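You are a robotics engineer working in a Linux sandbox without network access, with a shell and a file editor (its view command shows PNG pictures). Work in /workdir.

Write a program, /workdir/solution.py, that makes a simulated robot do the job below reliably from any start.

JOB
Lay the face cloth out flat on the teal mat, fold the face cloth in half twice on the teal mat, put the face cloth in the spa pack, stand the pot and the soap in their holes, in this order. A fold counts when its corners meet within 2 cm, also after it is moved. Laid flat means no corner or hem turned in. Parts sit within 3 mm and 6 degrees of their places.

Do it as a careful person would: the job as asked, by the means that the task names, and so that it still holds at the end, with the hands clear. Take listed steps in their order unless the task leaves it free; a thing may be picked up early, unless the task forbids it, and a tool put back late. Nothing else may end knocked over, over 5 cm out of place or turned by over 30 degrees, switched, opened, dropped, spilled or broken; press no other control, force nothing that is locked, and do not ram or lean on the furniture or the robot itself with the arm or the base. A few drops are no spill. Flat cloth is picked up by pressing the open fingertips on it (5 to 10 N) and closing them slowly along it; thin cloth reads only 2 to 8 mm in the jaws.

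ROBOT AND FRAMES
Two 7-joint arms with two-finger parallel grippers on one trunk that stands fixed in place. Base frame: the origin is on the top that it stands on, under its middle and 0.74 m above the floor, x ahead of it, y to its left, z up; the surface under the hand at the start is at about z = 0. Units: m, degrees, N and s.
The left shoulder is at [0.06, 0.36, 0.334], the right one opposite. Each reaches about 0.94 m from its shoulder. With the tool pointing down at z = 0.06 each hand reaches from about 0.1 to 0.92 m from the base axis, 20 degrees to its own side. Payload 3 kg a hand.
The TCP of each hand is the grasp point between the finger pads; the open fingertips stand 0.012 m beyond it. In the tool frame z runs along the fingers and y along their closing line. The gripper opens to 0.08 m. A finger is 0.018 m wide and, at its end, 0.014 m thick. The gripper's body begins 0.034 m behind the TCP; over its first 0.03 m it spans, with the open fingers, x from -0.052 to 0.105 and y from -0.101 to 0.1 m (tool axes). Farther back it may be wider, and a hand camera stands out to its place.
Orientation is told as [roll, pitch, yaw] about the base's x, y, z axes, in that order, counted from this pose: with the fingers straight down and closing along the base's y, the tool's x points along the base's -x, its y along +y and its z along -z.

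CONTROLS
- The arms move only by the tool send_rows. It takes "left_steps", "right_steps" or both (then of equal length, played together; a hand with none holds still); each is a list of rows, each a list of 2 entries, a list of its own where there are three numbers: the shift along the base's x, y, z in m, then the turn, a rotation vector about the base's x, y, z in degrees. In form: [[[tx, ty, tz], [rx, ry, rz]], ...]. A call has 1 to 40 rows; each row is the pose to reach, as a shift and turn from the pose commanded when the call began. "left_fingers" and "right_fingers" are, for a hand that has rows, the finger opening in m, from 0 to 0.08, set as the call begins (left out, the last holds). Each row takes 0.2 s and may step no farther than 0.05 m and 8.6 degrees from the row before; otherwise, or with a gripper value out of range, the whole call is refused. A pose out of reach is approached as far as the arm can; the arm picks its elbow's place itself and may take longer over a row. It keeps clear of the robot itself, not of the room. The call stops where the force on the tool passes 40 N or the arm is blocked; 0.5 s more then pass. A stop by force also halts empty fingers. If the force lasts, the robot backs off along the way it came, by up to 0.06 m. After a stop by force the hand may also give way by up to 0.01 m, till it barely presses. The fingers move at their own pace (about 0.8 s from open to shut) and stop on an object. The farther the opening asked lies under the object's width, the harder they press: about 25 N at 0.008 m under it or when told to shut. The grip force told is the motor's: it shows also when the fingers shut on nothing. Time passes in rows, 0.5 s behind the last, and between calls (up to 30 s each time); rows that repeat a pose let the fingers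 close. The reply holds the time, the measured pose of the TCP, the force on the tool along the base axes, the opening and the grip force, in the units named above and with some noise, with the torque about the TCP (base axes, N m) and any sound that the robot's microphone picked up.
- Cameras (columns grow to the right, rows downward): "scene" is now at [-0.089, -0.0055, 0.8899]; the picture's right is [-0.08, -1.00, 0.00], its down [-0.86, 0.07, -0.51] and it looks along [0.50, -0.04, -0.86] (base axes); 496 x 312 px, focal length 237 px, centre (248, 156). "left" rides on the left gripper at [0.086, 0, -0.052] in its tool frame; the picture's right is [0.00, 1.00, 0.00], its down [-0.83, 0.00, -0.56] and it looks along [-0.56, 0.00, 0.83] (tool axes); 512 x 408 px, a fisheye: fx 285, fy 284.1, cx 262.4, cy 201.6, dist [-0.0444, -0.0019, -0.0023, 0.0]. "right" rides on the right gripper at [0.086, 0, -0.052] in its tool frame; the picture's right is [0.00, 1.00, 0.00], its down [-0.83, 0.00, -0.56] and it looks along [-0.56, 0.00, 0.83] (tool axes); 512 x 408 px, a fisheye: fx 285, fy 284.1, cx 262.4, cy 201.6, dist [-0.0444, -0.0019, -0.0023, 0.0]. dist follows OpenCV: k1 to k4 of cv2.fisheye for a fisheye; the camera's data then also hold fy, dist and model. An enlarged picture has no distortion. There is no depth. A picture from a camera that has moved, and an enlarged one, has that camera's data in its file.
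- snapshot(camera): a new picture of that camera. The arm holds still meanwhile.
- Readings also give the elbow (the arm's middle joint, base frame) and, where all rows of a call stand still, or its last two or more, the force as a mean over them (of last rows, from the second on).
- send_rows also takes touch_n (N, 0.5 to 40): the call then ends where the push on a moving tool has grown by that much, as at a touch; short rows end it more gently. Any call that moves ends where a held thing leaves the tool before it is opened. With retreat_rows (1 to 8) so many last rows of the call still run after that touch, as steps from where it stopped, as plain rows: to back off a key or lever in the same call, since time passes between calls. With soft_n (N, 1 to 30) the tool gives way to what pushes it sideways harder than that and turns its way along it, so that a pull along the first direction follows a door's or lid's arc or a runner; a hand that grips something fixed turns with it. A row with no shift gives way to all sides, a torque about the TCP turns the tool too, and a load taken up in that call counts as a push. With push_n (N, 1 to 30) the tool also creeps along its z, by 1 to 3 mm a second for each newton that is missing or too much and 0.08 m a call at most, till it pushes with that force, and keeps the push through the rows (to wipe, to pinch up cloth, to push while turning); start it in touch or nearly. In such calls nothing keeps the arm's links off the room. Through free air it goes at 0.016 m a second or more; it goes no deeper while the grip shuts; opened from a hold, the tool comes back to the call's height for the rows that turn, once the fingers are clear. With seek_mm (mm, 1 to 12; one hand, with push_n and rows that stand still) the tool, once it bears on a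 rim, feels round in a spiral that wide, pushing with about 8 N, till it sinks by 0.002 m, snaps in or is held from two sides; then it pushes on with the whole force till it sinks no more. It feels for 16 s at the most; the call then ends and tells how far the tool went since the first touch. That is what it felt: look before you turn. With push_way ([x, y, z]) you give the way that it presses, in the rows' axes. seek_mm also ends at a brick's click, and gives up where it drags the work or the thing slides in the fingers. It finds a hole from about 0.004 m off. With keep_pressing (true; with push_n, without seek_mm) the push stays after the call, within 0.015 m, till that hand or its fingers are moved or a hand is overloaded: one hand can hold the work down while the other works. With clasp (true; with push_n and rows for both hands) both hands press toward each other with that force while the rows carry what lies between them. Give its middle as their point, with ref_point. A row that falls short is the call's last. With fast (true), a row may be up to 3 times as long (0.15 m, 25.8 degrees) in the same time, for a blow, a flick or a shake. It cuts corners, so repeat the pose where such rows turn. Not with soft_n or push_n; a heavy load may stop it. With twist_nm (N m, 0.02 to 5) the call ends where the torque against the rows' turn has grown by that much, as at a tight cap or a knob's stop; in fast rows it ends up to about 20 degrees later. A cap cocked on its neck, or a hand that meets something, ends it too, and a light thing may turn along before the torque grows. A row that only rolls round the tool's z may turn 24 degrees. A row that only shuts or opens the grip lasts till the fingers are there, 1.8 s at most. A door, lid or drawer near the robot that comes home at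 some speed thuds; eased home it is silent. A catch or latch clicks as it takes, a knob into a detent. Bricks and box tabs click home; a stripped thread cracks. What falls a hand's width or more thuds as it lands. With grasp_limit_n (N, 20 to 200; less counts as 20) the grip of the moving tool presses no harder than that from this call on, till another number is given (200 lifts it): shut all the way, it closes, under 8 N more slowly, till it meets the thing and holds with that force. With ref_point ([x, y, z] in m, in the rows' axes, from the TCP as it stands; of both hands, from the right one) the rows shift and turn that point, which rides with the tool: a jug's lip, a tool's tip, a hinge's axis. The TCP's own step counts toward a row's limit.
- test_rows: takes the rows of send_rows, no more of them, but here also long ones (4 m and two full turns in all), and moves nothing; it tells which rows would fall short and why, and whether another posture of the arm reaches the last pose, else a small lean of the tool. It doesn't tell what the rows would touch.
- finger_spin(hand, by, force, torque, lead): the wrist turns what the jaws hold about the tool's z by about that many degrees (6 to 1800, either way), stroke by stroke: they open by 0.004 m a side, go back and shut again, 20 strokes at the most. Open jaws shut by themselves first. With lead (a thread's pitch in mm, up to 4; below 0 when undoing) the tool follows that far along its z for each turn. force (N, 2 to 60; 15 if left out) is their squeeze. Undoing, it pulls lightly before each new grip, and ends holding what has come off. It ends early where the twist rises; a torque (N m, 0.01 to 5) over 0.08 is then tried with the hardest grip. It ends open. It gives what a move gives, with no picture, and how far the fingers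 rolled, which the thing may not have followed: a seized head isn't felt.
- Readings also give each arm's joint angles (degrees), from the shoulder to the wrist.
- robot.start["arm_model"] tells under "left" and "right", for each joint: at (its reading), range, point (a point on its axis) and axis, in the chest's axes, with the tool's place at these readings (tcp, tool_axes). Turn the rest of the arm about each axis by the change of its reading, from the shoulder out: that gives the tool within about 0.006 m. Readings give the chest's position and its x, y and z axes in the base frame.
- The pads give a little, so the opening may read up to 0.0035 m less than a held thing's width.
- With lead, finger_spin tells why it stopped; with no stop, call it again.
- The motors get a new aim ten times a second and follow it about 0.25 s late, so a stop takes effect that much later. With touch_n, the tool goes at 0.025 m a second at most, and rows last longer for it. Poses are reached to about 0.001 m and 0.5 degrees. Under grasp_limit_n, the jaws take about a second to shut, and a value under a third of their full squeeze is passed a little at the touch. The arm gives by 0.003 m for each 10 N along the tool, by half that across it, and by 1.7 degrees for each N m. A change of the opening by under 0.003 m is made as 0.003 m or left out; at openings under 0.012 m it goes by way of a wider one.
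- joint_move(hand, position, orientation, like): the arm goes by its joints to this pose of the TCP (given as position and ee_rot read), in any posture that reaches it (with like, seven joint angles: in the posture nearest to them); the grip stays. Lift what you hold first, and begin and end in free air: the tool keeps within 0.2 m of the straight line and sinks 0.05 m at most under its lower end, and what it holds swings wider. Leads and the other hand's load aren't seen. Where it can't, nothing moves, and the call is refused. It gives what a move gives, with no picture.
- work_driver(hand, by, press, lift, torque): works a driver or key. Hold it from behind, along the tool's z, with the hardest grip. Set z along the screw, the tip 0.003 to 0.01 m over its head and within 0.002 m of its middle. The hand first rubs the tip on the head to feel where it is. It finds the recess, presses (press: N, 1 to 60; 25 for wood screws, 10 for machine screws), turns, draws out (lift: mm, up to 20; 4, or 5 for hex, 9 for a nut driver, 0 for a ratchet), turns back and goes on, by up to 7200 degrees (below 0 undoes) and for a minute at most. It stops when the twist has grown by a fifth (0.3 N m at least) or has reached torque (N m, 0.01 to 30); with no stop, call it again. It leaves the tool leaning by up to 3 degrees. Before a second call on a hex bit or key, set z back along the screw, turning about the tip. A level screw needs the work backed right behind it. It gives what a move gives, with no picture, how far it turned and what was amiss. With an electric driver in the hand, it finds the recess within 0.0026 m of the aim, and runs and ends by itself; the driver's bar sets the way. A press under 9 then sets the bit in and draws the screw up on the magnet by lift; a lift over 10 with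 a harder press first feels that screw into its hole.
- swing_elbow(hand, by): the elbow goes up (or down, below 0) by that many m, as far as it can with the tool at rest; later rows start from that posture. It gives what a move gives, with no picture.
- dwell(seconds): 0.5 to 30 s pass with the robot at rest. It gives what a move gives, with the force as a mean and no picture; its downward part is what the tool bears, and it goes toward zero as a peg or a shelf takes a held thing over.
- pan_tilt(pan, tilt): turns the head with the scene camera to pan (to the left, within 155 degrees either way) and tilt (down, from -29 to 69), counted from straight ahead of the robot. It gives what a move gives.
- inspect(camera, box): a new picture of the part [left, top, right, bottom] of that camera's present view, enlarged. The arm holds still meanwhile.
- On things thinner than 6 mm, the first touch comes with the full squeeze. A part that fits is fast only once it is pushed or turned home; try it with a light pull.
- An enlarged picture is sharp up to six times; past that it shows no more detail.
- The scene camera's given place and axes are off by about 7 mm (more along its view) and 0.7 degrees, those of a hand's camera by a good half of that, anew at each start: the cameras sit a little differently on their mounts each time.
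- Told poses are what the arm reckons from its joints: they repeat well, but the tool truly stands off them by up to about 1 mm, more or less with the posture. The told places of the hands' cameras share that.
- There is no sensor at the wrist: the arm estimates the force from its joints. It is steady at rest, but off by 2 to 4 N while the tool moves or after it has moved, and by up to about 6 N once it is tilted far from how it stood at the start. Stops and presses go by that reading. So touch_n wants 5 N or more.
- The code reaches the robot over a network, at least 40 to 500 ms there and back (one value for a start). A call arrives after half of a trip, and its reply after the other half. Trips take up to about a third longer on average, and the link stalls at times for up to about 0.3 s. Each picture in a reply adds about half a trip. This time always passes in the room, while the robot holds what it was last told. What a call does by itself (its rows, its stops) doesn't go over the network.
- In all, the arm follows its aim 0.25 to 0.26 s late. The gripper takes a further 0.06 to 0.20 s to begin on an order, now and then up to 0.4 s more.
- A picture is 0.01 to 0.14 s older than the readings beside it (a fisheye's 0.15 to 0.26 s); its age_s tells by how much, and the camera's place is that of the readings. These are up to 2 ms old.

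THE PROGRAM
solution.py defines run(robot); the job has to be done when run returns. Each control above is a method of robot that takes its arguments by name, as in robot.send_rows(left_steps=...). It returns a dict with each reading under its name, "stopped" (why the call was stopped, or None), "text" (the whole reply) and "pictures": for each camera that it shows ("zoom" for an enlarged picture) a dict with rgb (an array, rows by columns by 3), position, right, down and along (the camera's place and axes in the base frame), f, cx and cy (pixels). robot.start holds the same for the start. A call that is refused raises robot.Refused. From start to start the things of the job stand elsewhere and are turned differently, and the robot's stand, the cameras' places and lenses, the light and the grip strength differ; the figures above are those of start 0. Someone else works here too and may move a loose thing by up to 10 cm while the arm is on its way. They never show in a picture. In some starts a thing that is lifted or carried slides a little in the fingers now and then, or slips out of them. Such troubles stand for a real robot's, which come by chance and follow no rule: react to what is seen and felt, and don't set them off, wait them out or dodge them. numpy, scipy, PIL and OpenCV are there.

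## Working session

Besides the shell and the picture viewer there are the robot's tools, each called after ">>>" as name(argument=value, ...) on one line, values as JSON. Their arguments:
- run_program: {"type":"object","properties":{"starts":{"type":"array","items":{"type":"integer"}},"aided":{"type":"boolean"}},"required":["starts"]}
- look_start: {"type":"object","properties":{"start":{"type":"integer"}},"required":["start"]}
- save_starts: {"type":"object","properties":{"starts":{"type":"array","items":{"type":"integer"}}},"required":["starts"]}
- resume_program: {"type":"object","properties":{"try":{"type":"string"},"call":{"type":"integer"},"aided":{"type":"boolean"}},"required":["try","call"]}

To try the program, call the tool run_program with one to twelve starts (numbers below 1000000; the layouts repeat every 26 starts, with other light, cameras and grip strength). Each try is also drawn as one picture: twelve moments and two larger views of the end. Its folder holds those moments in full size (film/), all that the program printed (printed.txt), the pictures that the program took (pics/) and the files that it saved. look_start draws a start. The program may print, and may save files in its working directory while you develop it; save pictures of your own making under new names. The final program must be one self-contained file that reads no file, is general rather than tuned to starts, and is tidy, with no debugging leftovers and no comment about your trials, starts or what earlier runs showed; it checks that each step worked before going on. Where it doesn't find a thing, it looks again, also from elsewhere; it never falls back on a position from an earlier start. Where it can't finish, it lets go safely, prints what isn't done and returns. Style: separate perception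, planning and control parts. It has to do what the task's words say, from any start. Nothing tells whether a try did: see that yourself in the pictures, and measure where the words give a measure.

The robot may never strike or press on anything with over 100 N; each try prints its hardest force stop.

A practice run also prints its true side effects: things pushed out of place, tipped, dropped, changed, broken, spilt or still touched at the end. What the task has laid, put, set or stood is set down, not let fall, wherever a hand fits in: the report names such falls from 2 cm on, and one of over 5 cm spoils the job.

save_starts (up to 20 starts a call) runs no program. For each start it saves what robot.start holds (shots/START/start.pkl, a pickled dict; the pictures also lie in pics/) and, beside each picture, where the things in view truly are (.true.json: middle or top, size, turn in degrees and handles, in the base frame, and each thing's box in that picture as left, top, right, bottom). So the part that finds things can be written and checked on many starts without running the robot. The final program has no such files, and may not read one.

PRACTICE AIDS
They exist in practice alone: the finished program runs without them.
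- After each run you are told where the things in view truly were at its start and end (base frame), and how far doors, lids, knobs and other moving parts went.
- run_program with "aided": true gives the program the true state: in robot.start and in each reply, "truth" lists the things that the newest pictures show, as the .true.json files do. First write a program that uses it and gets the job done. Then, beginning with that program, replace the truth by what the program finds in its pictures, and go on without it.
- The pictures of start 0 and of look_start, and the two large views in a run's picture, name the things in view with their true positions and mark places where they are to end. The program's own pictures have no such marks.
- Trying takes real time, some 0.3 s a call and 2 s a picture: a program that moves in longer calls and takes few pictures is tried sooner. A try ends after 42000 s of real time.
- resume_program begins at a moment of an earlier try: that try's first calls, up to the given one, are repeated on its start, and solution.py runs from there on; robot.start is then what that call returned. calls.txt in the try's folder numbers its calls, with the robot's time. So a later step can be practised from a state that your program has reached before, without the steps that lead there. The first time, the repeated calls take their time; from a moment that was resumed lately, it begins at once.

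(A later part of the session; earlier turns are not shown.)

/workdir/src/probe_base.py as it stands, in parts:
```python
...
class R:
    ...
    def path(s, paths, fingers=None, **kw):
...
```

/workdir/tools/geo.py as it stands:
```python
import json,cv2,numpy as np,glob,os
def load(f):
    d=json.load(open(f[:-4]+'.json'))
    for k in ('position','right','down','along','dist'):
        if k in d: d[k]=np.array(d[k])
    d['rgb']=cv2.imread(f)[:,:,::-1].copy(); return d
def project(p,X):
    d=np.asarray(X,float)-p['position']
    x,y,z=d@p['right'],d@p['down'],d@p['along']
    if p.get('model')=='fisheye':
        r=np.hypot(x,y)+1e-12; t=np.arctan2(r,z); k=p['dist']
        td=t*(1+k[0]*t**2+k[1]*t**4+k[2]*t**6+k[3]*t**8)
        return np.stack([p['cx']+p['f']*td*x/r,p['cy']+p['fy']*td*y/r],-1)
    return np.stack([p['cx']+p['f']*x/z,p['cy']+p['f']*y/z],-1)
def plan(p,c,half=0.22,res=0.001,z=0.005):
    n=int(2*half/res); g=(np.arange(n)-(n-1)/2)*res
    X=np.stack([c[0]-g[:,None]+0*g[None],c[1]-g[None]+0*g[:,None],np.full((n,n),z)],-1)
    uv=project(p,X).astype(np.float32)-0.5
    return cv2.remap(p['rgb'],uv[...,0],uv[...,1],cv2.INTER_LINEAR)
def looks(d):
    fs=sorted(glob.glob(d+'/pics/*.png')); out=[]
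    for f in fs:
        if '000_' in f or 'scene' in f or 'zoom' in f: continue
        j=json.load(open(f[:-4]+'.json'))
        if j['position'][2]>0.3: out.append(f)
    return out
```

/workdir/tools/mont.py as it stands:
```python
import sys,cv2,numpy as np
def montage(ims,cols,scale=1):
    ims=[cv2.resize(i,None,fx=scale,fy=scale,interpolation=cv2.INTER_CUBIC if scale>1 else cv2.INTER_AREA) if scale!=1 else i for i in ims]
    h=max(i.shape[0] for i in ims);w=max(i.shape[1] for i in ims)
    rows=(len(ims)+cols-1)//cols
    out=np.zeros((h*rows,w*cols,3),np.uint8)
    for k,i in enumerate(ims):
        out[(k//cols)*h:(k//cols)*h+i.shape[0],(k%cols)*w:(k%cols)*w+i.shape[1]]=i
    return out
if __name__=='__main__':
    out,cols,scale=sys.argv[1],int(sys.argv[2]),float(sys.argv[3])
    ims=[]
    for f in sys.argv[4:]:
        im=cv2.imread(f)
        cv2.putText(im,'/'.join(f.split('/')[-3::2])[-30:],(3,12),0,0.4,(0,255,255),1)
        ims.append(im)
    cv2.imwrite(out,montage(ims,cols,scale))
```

```bash
cd /workdir; for s in 2 28 54 80 5 31 57 83 12 38 11 37; do echo "== $s"; grep -E "^RES|^lay1|^shut|TXT|real" runs/013_start$s/log.txt | sed -E 's/^shut t ([0-9.]+) \|l [^w]*w([0-9.]+) g([0-9.]+) \|r [^w]*w([0-9.]+) g([0-9.]+)/  w \2 \4/; s/^lay1.*\]\] /lay1 /' | grep -v "force on the tool changed" | cut -c1-150 | tr '\n' ';' | sed 's/RES/\nRES/g'; echo; done
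```

```text
== 2
  w 0.0042 0.0801;  w 0.0042 0.0077;lay1 0.78 0.033;  w 0.0042 0.0038;
RES lay ('A', 0.012, 0.03, 'back') 0.98 0.017 [0.298 0.266 0.301 0.29 ];  w 0.0042 0.0042;
RES lay ('A', 0.012, 0.03, 'back') 0.99 0.019 [0.3   0.278 0.299 0.294];  w 0.0028 0.0035;
RES fold ('A', 0.012, 0.03, 'back') 0.54 0.021 [ 0.01  -0.011  0.01 ] [-0.005  0.01   0.006];  w 0.05 0.0066;
RES fold2 0.012 0.04 0.25 0.049 [[0.003, 0.015, -0.013], [-0.004, -0.016, 0.022], [0.009, -0.024, 0.015], [-0.007, 0.026, -0.023]];real 1066.7768445014954;
== 28
  w 0.004 0.0799;  w 0.004 0.0043;lay1 0.8 0.024;  w 0.0036 0.0043;
RES lay ('A', 0.012, 0.03, 'high') 1.0 0.01 [0.293 0.295 0.3   0.296];  w 0.0036 0.004;
RES lay ('A', 0.012, 0.03, 'high') 1.0 0.007 [0.3   0.299 0.298 0.3  ];  w 0.0043 0.004;
RES fold ('A', 0.012, 0.03, 'high') 0.52 0.021 [ 0.029 -0.006  0.004] [ 0.016 -0.001  0.002];  w 0.0497 0.0076;
RES fold2 0.004 0.04 0.3 0.034 [[0.015, -0.01, -0.004], [0.008, 0.032, -0.003], [-0.005, -0.018, 0.012], [-0.016, -0.004, -0.004]];real 1134.9075102806091;
== 54
  w 0.0043 0.08;  w 0.004 0.0075;lay1 0.85 0.028;  w 0.007 0.0075;
RES lay ('A', 0.005, 0.03, 'mid') 1.0 0.013 [0.293 0.291 0.301 0.301];  w 0.005 0.0085;   TXT stopped in row 3 (left hand): the held thing left the tool; the commanded pose is now the measured one;
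RES lay ('A', 0.005, 0.03, 'mid') 0.47 0.067 [0.239 0.26  0.254 0.217];   TXT stops so far: 1, the hardest at 105 N;   TXT stopped in row 8 (right hand): the force on the tool passed its limit at 105 N (the readings are from after the stop); the commanded pose is no;   TXT stops so far: 1, the hardest at 105 N;   TXT stops so far: 1, the hardest at 105 N;  w 0.0 0.0;   TXT stops so far: 1, the hardest at 105 N;   TXT stops so far: 1, the hardest at 105 N;   TXT stops so far: 1, the hardest at 105 N;
RES fold ('A', 0.005, 0.03, 'mid') 0.48 0.067 [-0.005  0.229 -0.015] [-0.249 -0.036  0.057];   TXT stops so far: 1, the hardest at 105 N;   TXT stops so far: 1, the hardest at 105 N;   TXT stops so far: 1, the hardest at 105 N;   TXT stops so far: 1, the hardest at 105 N;  w 0.0503 0.0095;   TXT stops so far: 1, the hardest at 105 N;   TXT stops so far: 1, the hardest at 105 N;   TXT stops so far: 1, the hardest at 105 N;   TXT stops so far: 1, the hardest at 105 N;   TXT stops so far: 1, the hardest at 105 N;
RES fold2 -0.004 0.045 0.34 0.068 [[-0.062, 0.154, -0.014], [-0.022, -0.088, 0.023], [0.121, 0.014, -0.003], [-0.037, -0.079, -0.007]];real 1136.3689596652985;
== 80
  w 0.0043 0.0799;  w 0.004 0.0079;lay1 0.87 0.029;  w 0.004 0.0043;
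RES lay ('A', 0.005, 0.04, 'back') 0.98 0.025 [0.297 0.266 0.302 0.286];  w 0.0043 0.0043;
RES lay ('A', 0.005, 0.04, 'back') 1.0 0.018 [0.301 0.278 0.3   0.286];  w 0.0043 0.0043;
RES fold ('A', 0.005, 0.04, 'back') 0.52 0.021 [ 0.022 -0.007  0.008] [ 0.003 -0.006  0.005];  w 0.05 0.0112;
RES fold2 0.012 0.055 0.23 0.054 [[0.011, 0.003, -0.017], [0.002, 0.002, 0.024], [-0.0, -0.016, 0.019], [-0.011, 0.011, -0.026]];real 1067.7685923576355;
== 5
  w 0.0043 0.0799;  w 0.0041 0.0051;lay1 0.78 0.045;  w 0.0043 0.0043;
RES lay ('A', -0.003, 0.035, 'mid') 1.0 0.009 [0.298 0.3   0.301 0.297];  w 0.0043 0.0051;
RES lay ('A', -0.003, 0.035, 'mid') 1.0 0.007 [0.301 0.3   0.297 0.3  ];  w 0.0065 0.0041;
RES fold ('A', -0.003, 0.035, 'mid') 0.53 0.02 [0.017 0.002 0.014] [0.016 0.004 0.01 ];  w 0.0494 0.0043;
RES fold2 0.012 0.04 0.35 0.051 [[0.002, 0.053, -0.002], [-0.018, 0.015, 0.032], [0.03, -0.119, -0.015], [-0.014, 0.052, -0.016]];real 1046.4267525672913;
== 31
  w 0.0047 0.0801;  w 0.0044 0.0055;lay1 0.78 0.044;  w 0.0047 0.0013;   TXT stopped in row 3 (right hand): the held thing left the tool; the commanded pose is now the measured one;
RES lay ('A', -0.003, 0.025, 'mid') 0.49 0.037 [0.254 0.278 0.27  0.29 ];  w 0.0039 0.0031;
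RES lay ('A', -0.003, 0.025, 'mid') 0.87 0.025 [0.301 0.22  0.286 0.297];  w 0.0044 0.0023;   TXT stopped in row 3 (right hand): the held thing left the tool; the commanded pose is now the measured one;
RES fold ('A', -0.003, 0.025, 'mid') 0.9 0.023 [-0.297 -0.006  0.   ] [-0.233 -0.002  0.004];  w 0.0494 0.0049;
RES fold2 0.004 0.04 0.46 0.051 [[-0.15, 0.065, -0.008], [0.002, -0.059, 0.011], [0.007, -0.083, 0.005], [0.142, 0.077, -0.008]];real 1028.113610982895;
== 57
  w 0.0042 0.08;  w 0.004 0.0098;lay1 0.78 0.037;  w 0.0026 0.0036;   TXT stopped in row 3 (left hand): the held thing left the tool; the commanded pose is now the measured one;
RES lay ('A', 0.002, 0.022, 'high') 0.79 0.036 [0.3   0.166 0.299 0.229];  w 0.0 0.0008;
RES lay ('A', 0.002, 0.022, 'high') 0.8 0.023 [0.302 0.157 0.297 0.218];  w 0.0 0.0;   TXT stopped in row 3 (right hand): the held thing left the tool; the commanded pose is now the measured one;
RES fold ('A', 0.002, 0.022, 'high') 0.81 0.023 [-0.22  -0.035 -0.002] [-0.162 -0.029  0.   ];  w 0.0496 0.0056;
RES fold2 -0.004 0.045 0.42 0.044 [[-0.131, 0.039, -0.008], [0.024, -0.049, 0.005], [0.022, -0.074, 0.01], [0.085, 0.084, -0.006]];real 876.6660163402557;
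== 83
  w 0.004 0.08;  w 0.0039 0.0053;lay1 0.78 0.043;  w 0.0015 0.0067;
RES lay ('B', 0.01, 0.03, 'mid') 0.43 0.046 [0.271 0.273 0.19  0.212];   TXT stops so far: 1, the hardest at 52 N;   TXT stopped in row 14 (right hand): the force on the tool passed its limit at 52 N (the readings are from after the stop) (hand on the other arm); ;   TXT stops so far: 1, the hardest at 52 N;   TXT stops so far: 1, the hardest at 52 N;  w 0.0 0.0;   TXT stops so far: 2, the hardest at 60 N;   TXT stopped in row 3 (left hand): the force on the tool passed its limit at 60 N (the readings are from after the stop) (hand on the other arm); th;   TXT stops so far: 3, the hardest at 60 N;   TXT stopped in row 7 (left hand): the force on the tool passed its limit at 47 N (the readings are from after the stop) (hand on the other arm); th;   TXT stops so far: 4, the hardest at 60 N;   TXT stopped in row 5 (left hand): the force on the tool passed its limit at 43 N (the readings are from after the stop) (hand on the other arm); th;   TXT stops so far: 4, the hardest at 60 N;
RES lay ('B', 0.01, 0.03, 'mid') 0.43 0.046 [0.271 0.273 0.19  0.212];   TXT left hand out of reach, approached as far as the arm can: row 16 (row 16: the arm would meet the other arm; short by 0.013 m and 6.0 degrees);   TXT stops so far: 4, the hardest at 60 N;   TXT stops so far: 4, the hardest at 60 N;   TXT stops so far: 4, the hardest at 60 N;  w 0.0 0.0;   TXT stops so far: 4, the hardest at 60 N;   TXT stops so far: 4, the hardest at 60 N;   TXT left hand out of reach, approached as far as the arm can: row 2 (row 2: the arm would meet the other arm; short by 0.026 m and 0.0 degrees);   TXT stops so far: 4, the hardest at 60 N;
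RES fold ('B', 0.01, 0.03, 'mid') 0.43 0.046 [ 0.055 -0.205  0.006] [-0.262  0.078  0.004];   TXT stops so far: 4, the hardest at 60 N;   TXT stops so far: 4, the hardest at 60 N;   TXT stops so far: 4, the hardest at 60 N;   TXT stops so far: 4, the hardest at 60 N;  w 0.0503 0.0083;   TXT stops so far: 4, the hardest at 60 N;   TXT stops so far: 4, the hardest at 60 N;   TXT stops so far: 4, the hardest at 60 N;   TXT stops so far: 4, the hardest at 60 N;   TXT stops so far: 4, the hardest at 60 N;
RES fold2 0.012 0.055 0.3 0.049 [[-0.003, -0.066, -0.002], [-0.084, 0.017, 0.012], [0.051, -0.066, -0.006], [0.034, 0.114, -0.006]];real 784.4406116008759;
== 12
  w 0.004 0.0799;  w 0.0038 0.004;lay1 0.84 0.019;  w 0.0034 0.0036;   TXT right hand out of reach, approached as far as the arm can: row 1 (row 1: the arm can't take that pose from this posture; short by 0.0 m and 5.0;
RES lay ('B', 0.004, 0.04, 'mid') 1.0 0.012 [0.282 0.299 0.299 0.295];  w 0.004 0.0038;   TXT stops so far: 1, the hardest at 42 N;   TXT stopped in row 12 (left hand): the force on the tool passed its limit at 42 N (the readings are from after the stop); the commanded pose is now;   TXT stops so far: 1, the hardest at 42 N;   TXT stops so far: 1, the hardest at 42 N;   TXT stops so far: 1, the hardest at 42 N;
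RES lay ('B', 0.004, 0.04, 'mid') 0.97 0.01 [0.301 0.296 0.278 0.293];   TXT stops so far: 1, the hardest at 42 N;   TXT stops so far: 1, the hardest at 42 N;   TXT stops so far: 1, the hardest at 42 N;  w 0.0034 0.0036;   TXT stops so far: 1, the hardest at 42 N;   TXT stops so far: 1, the hardest at 42 N;   TXT stops so far: 1, the hardest at 42 N;
RES fold ('B', 0.004, 0.04, 'mid') 0.55 0.02 [ 0.043 -0.009  0.003] [ 0.05  -0.001  0.   ];   TXT stops so far: 1, the hardest at 42 N;   TXT stops so far: 1, the hardest at 42 N;   TXT stops so far: 1, the hardest at 42 N;   TXT stops so far: 1, the hardest at 42 N;  w 0.0499 0.0085;   TXT stops so far: 1, the hardest at 42 N;   TXT stops so far: 1, the hardest at 42 N;   TXT stops so far: 1, the hardest at 42 N;   TXT stops so far: 1, the hardest at 42 N;   TXT stops so far: 1, the hardest at 42 N;
RES fold2 0.012 0.04 0.31 0.039 [[0.022, -0.01, -0.004], [0.019, 0.016, -0.004], [-0.02, -0.004, 0.013], [-0.021, -0.002, -0.004]];real 1162.7726066112518;
== 38
  w 0.0041 0.0799;  w 0.0041 0.0043;lay1 0.85 0.021;  w 0.0 0.0035;   TXT stopped in row 3 (left hand): the held thing left the tool; the commanded pose is now the measured one;
RES lay ('C', 0.012, 0.03, 'mid') 0.43 0.035 [0.224 0.278 0.226 0.06 ];  w 0.0032 0.0;
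RES lay ('C', 0.012, 0.03, 'mid') 0.38 0.037 [0.215 0.149 0.265 0.25 ];  w 0.0 0.0014;   TXT stopped in row 4 (left hand): the held thing left the tool; the commanded pose is now the measured one;
RES fold ('C', 0.012, 0.03, 'mid') 0.37 0.034 [-0.225  0.062  0.008] [ 0.036 -0.142 -0.018];  w 0.0494 0.0081;
RES fold2 0.004 0.04 0.27 0.06 [[-0.041, 0.092, -0.008], [-0.037, -0.106, -0.012], [-0.049, 0.03, 0.03], [0.126, -0.016, -0.01]];real 1025.7435145378113;
== 11
  w 0.0044 0.0799;  w 0.0044 0.0085;lay1 0.78 0.036;  w 0.0 0.0;   TXT stopped in row 3 (left hand): the held thing left the tool; the commanded pose is now the measured one;
RES lay ('D', 0.012, 0.03, 'mid') 0.79 0.029 [0.295 0.173 0.295 0.229];  w 0.002 0.0041;   TXT stopped in row 3 (left hand): the held thing left the tool; the commanded pose is now the measured one;
RES lay ('D', 0.012, 0.03, 'mid') 0.34 0.06 [0.214 0.029 0.089 0.16 ];   TXT left hand out of reach, approached as far as the arm can: row 12 (row 12: the arm would meet the other arm; short by 0.007 m and 2.0 degrees);  w 0.0 0.0;   TXT left hand out of reach, approached as far as the arm can: row 2 (row 2: the arm would meet the other arm; short by 0.013 m and 0.0 degrees);   TXT left hand out of reach, approached as far as the arm can: row 2 (row 2: the arm would meet the other arm; short by 0.026 m and 0.0 degrees);
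RES fold ('D', 0.012, 0.03, 'mid') 0.36 0.053 [-0.112  0.077  0.   ] [-0.048 -0.016  0.   ];  w 0.0496 0.0082;
RES fold2 -0.004 0.045 0.29 0.056 [[-0.093, 0.068, -0.004], [0.038, -0.034, -0.002], [0.033, -0.025, 0.01], [0.023, -0.008, -0.004]];real 992.3699517250061;
== 37
  w 0.0043 0.08;  w 0.0039 0.0105;lay1 0.79 0.03;  w 0.0047 0.0043;
RES lay ('A', -0.008, 0.045, 'back') 0.94 0.03 [0.291 0.287 0.27  0.222];  w 0.0027 0.0082;
RES lay ('A', -0.008, 0.045, 'back') 0.81 0.023 [0.299 0.283 0.295 0.152];  w 0.0047 0.0043;
RES fold ('A', -0.008, 0.045, 'back') 0.48 0.025 [ 0.101 -0.001  0.006] [-0.073 -0.009  0.013];  w 0.0503 0.0105;
RES fold2 0.012 0.055 0.27 0.051 [[0.064, -0.013, -0.007], [-0.032, 0.027, -0.006], [0.007, -0.001, 0.03], [-0.04, -0.013, -0.018]];real 1200.318865776062;
```

```bash
cd /workdir; cat > tools/plans.py <<'E'
import sys; sys.path.insert(0,'tools')
from geo import *
from mont import montage
out=sys.argv[1]; cols=int(sys.argv[2]); ims=[]
for d in sys.argv[3:]:
    L=[f for f in looks(d) if 'left' in f and os.path.exists(f[:-12]+'%03d_right.png'%(int(f[-12:-9])+1))]
    for f in L[-cols:]:
        a=load(f); b=load(f[:-12]+'%03d_right.png'%(int(f[-12:-9])+1)); c=(0.5,(a['position'][1]+b['position'][1])/2)
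        A=plan(a,c,0.22,0.0016); B=plan(b,c,0.22,0.0016); h=A.shape[1]//2; A[:,h:]=B[:,h:]
        im=A[:,:,::-1].copy()
        cv2.putText(im,d.split('_')[-1]+' '+f.split('/')[-1][:3],(3,12),0,0.45,(0,255,255),1); ims.append(im)
    while len(ims)%cols: ims.append(np.zeros((10,10,3),np.uint8))
cv2.imwrite(out,montage(ims,cols))
E
python3 tools/plans.py view/m.png 5 runs/013_start{2,28,80,5,31,12}
```

```text
(no output)
```

View /workdir/view/m.png

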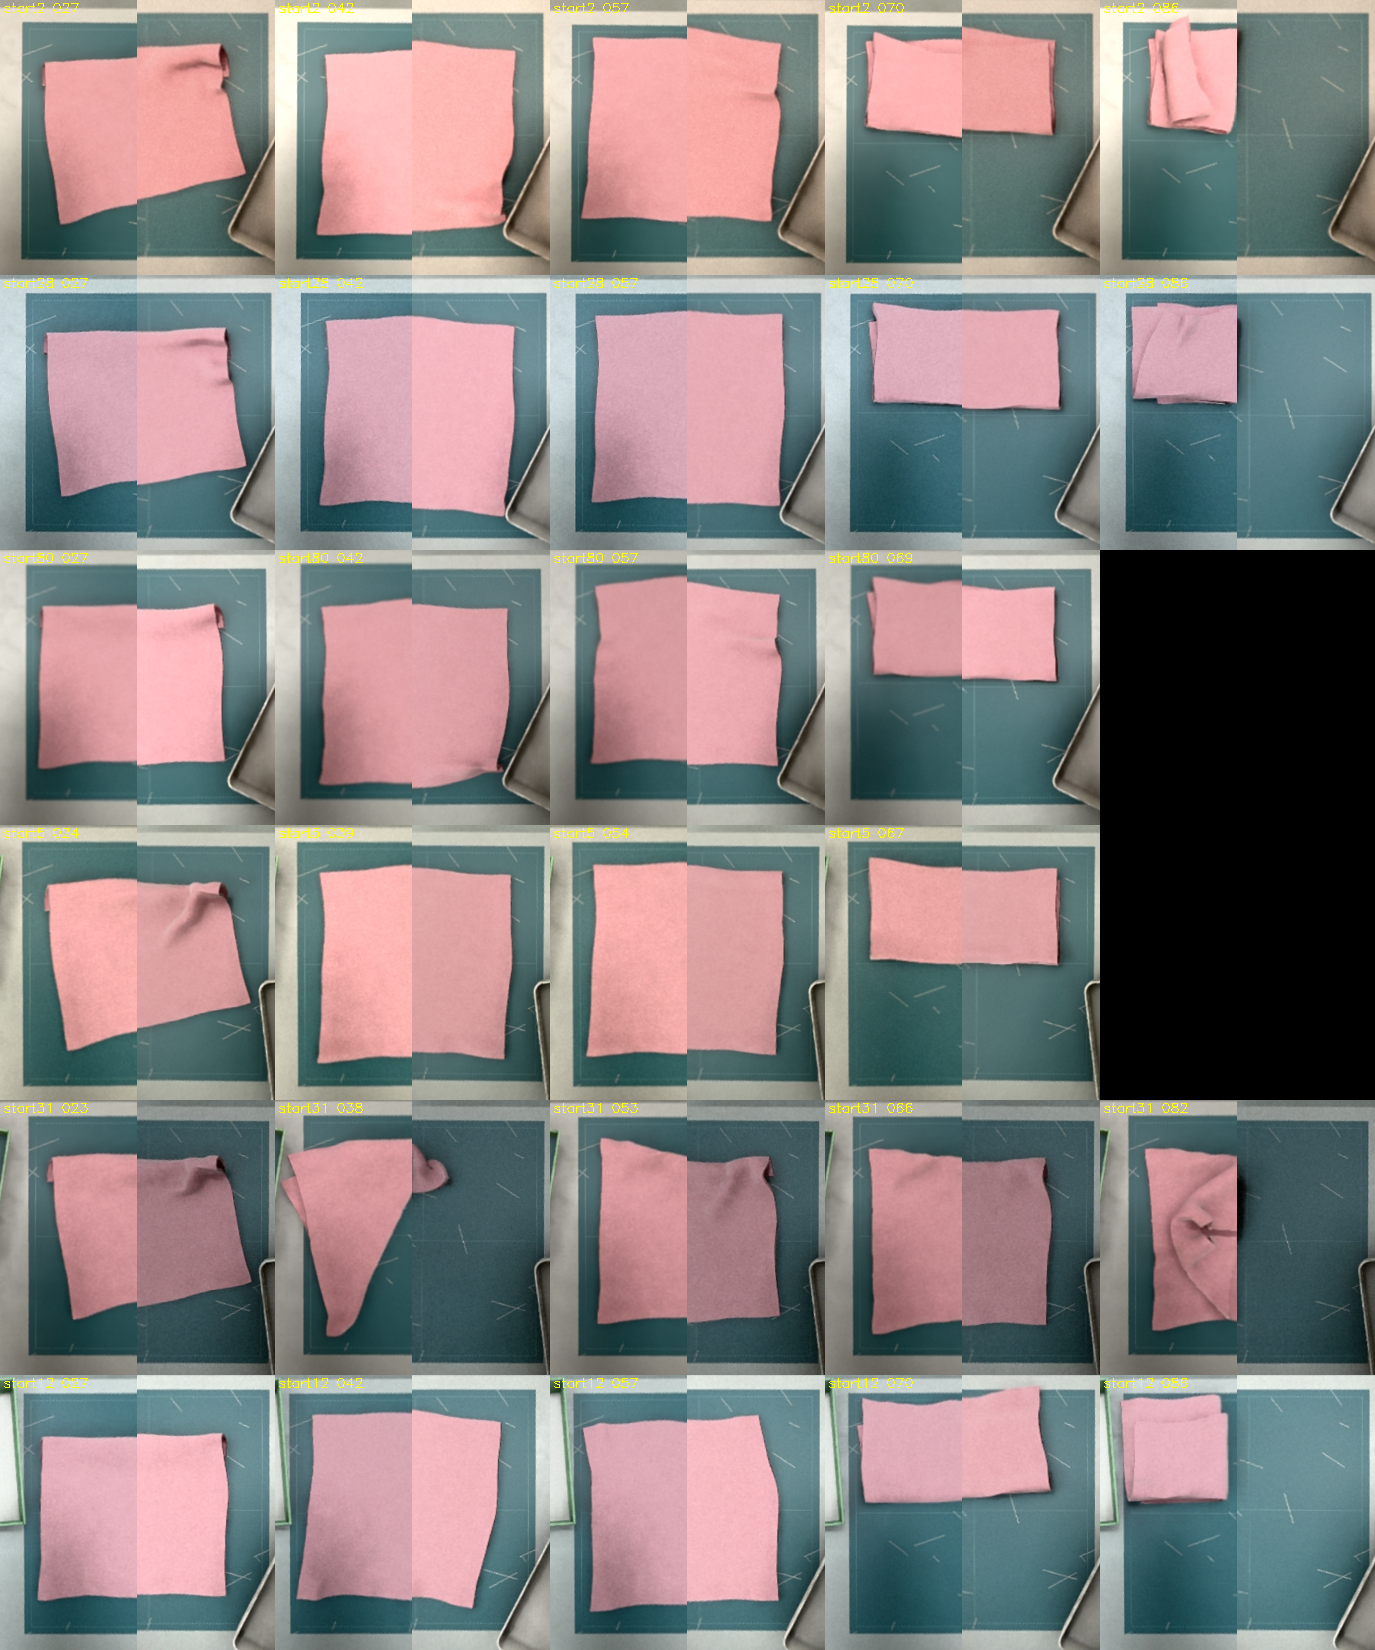

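```bash
cd /workdir; F=""; for s in 2 28 80 5 12; do F="$F $(ls runs/013_start$s/pics/*zoom.png) $(ls runs/013_start$s/pics/*left.png | tail -1)"; done; python3 - $F <<'E'
import sys,cv2; sys.path.insert(0,'tools')
from mont import montage
from geo import *
ims=[]
for f in sys.argv[1:]:
    if 'zoom' in f: ims.append(cv2.imread(f))
    else: ims.append(plan(load(f),(0.58,0.08),0.125,0.0008,0.02)[:,:,::-1].copy())
cv2.imwrite('view/m.png',montage(ims,3))
E
for s in 2 28 80 5 12; do tail -12 runs/013_start$s/log.txt | grep -E "^(mid|held|fold2|shut)" | cut -c1-200; echo; done
```

```text
shut t 106.3 |l [0.448, 0.3001, 0.2865] F[1.4, -0.1, -0.4] w0.05 g0.0 |r [0.577, -0.1536, 0.0194] F[0.4, 0.7, 8.4] w0.0066 g18.8
mid t 108.5 |l [0.4481, 0.3001, 0.2865] F[1.4, -0.1, -0.5] w0.05 g0.0 |r [0.5851, -0.0502, 0.1121] F[1.1, -0.7, -0.1] w0.0063 g18.3
mid cloth ([[0.675, 0.083, 0.013], [0.632, -0.095, 0.111], [0.618, -0.101, 0.077], [0.665, 0.094, 0.003]], 0.32, 0.119)
held cloth ([[0.675, 0.083, 0.013], [0.641, 0.012, 0.055], [0.633, -0.003, 0.035], [0.665, 0.094, 0.003]], 0.25, 0.057)
fold2 t 117.8 cloth [[0.675, 0.083, 0.013], [0.668, 0.052, 0.048], [0.681, 0.044, 0.041], [0.665, 0.094, 0.003]] 0.25 0.049

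shut t 109.5 |l [0.4493, 0.3006, 0.2861] F[1.1, 1.4, -0.8] w0.0497 g0.1 |r [0.5849, -0.1714, 0.0198] F[0.2, 1.9, 8.1] w0.0076 g30.6
mid t 111.8 |l [0.4494, 0.3006, 0.2861] F[1.1, 1.4, -0.8] w0.0497 g0.0 |r [0.5873, -0.0566, 0.1121] F[-1.2, -1.1, 0.2] w0.0072 g30.4
mid cloth ([[0.675, 0.084, 0.005], [0.655, -0.094, 0.089], [0.647, -0.057, 0.086], [0.645, 0.09, 0.003]], 0.31, 0.114)
held cloth ([[0.676, 0.086, 0.008], [0.658, 0.022, 0.034], [0.647, 0.054, 0.034], [0.646, 0.092, 0.003]], 0.24, 0.057)
fold2 t 121.3 cloth [[0.677, 0.085, 0.003], [0.67, 0.127, 0.004], [0.657, 0.078, 0.02], [0.646, 0.092, 0.003]] 0.3 0.034

shut t 101.5 |l [0.4486, 0.3014, 0.2873] F[1.5, -1.1, 0.7] w0.05 g0.0 |r [0.5867, -0.1553, 0.018] F[-0.5, -3.4, 10.3] w0.0112 g27.4
mid t 103.7 |l [0.4487, 0.3014, 0.2873] F[1.5, -1.0, 0.7] w0.05 g0.0 |r [0.5866, -0.0551, 0.1108] F[-1.9, -0.8, -0.8] w0.0108 g26.9
mid cloth ([[0.668, 0.084, 0.011], [0.657, -0.076, 0.099], [0.654, -0.07, 0.083], [0.646, 0.092, 0.003]], 0.3, 0.117)
held cloth ([[0.668, 0.084, 0.011], [0.657, 0.023, 0.039], [0.655, 0.025, 0.027], [0.646, 0.092, 0.003]], 0.23, 0.056)
fold2 t 113.2 cloth [[0.668, 0.084, 0.012], [0.659, 0.083, 0.053], [0.657, 0.065, 0.048], [0.646, 0.092, 0.003]] 0.23 0.054

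shut t 103.2 |l [0.4487, 0.3012, 0.2867] F[2.0, -1.2, -1.1] w0.0494 g0.1 |r [0.5739, -0.1135, 0.0188] F[-1.0, 2.7, 7.7] w0.0043 g32.0
mid t 105.4 |l [0.4487, 0.3012, 0.2867] F[2.0, -1.2, -1.2] w0.0494 g0.1 |r [0.5752, -0.0053, 0.1121] F[0.5, 0.5, -0.5] w0.0043 g32.2
mid cloth ([[0.66, 0.143, 0.017], [0.64, -0.043, 0.081], [0.638, -0.153, 0.011], [0.644, 0.142, 0.003]], 0.41, 0.112)
held cloth ([[0.662, 0.143, 0.015], [0.646, 0.067, 0.021], [0.685, -0.03, 0.003], [0.644, 0.142, 0.003]], 0.33, 0.047)
fold2 t 115.0 cloth [[0.66, 0.143, 0.017], [0.64, 0.105, 0.051], [0.688, -0.029, 0.004], [0.644, 0.142, 0.003]] 0.35 0.051

mid t 122.7 |l [0.4497, 0.3001, 0.2896] F[0.0, -0.7, 0.9] w0.0499 g0.1 |r [0.5947, 0.0126, 0.1099] F[0.0, 0.9, -0.4] w0.0085 g23.2
mid cloth ([[0.683, 0.164, 0.006], [0.674, -0.032, 0.08], [0.636, -0.007, 0.076], [0.64, 0.172, 0.003]], 0.35, 0.112)
held cloth ([[0.683, 0.164, 0.006], [0.679, 0.077, 0.023], [0.634, 0.088, 0.025], [0.64, 0.172, 0.003]], 0.27, 0.055)
fold2 t 132.6 cloth [[0.683, 0.164, 0.003], [0.68, 0.19, 0.003], [0.641, 0.17, 0.02], [0.64, 0.172, 0.003]] 0.31 0.039
```

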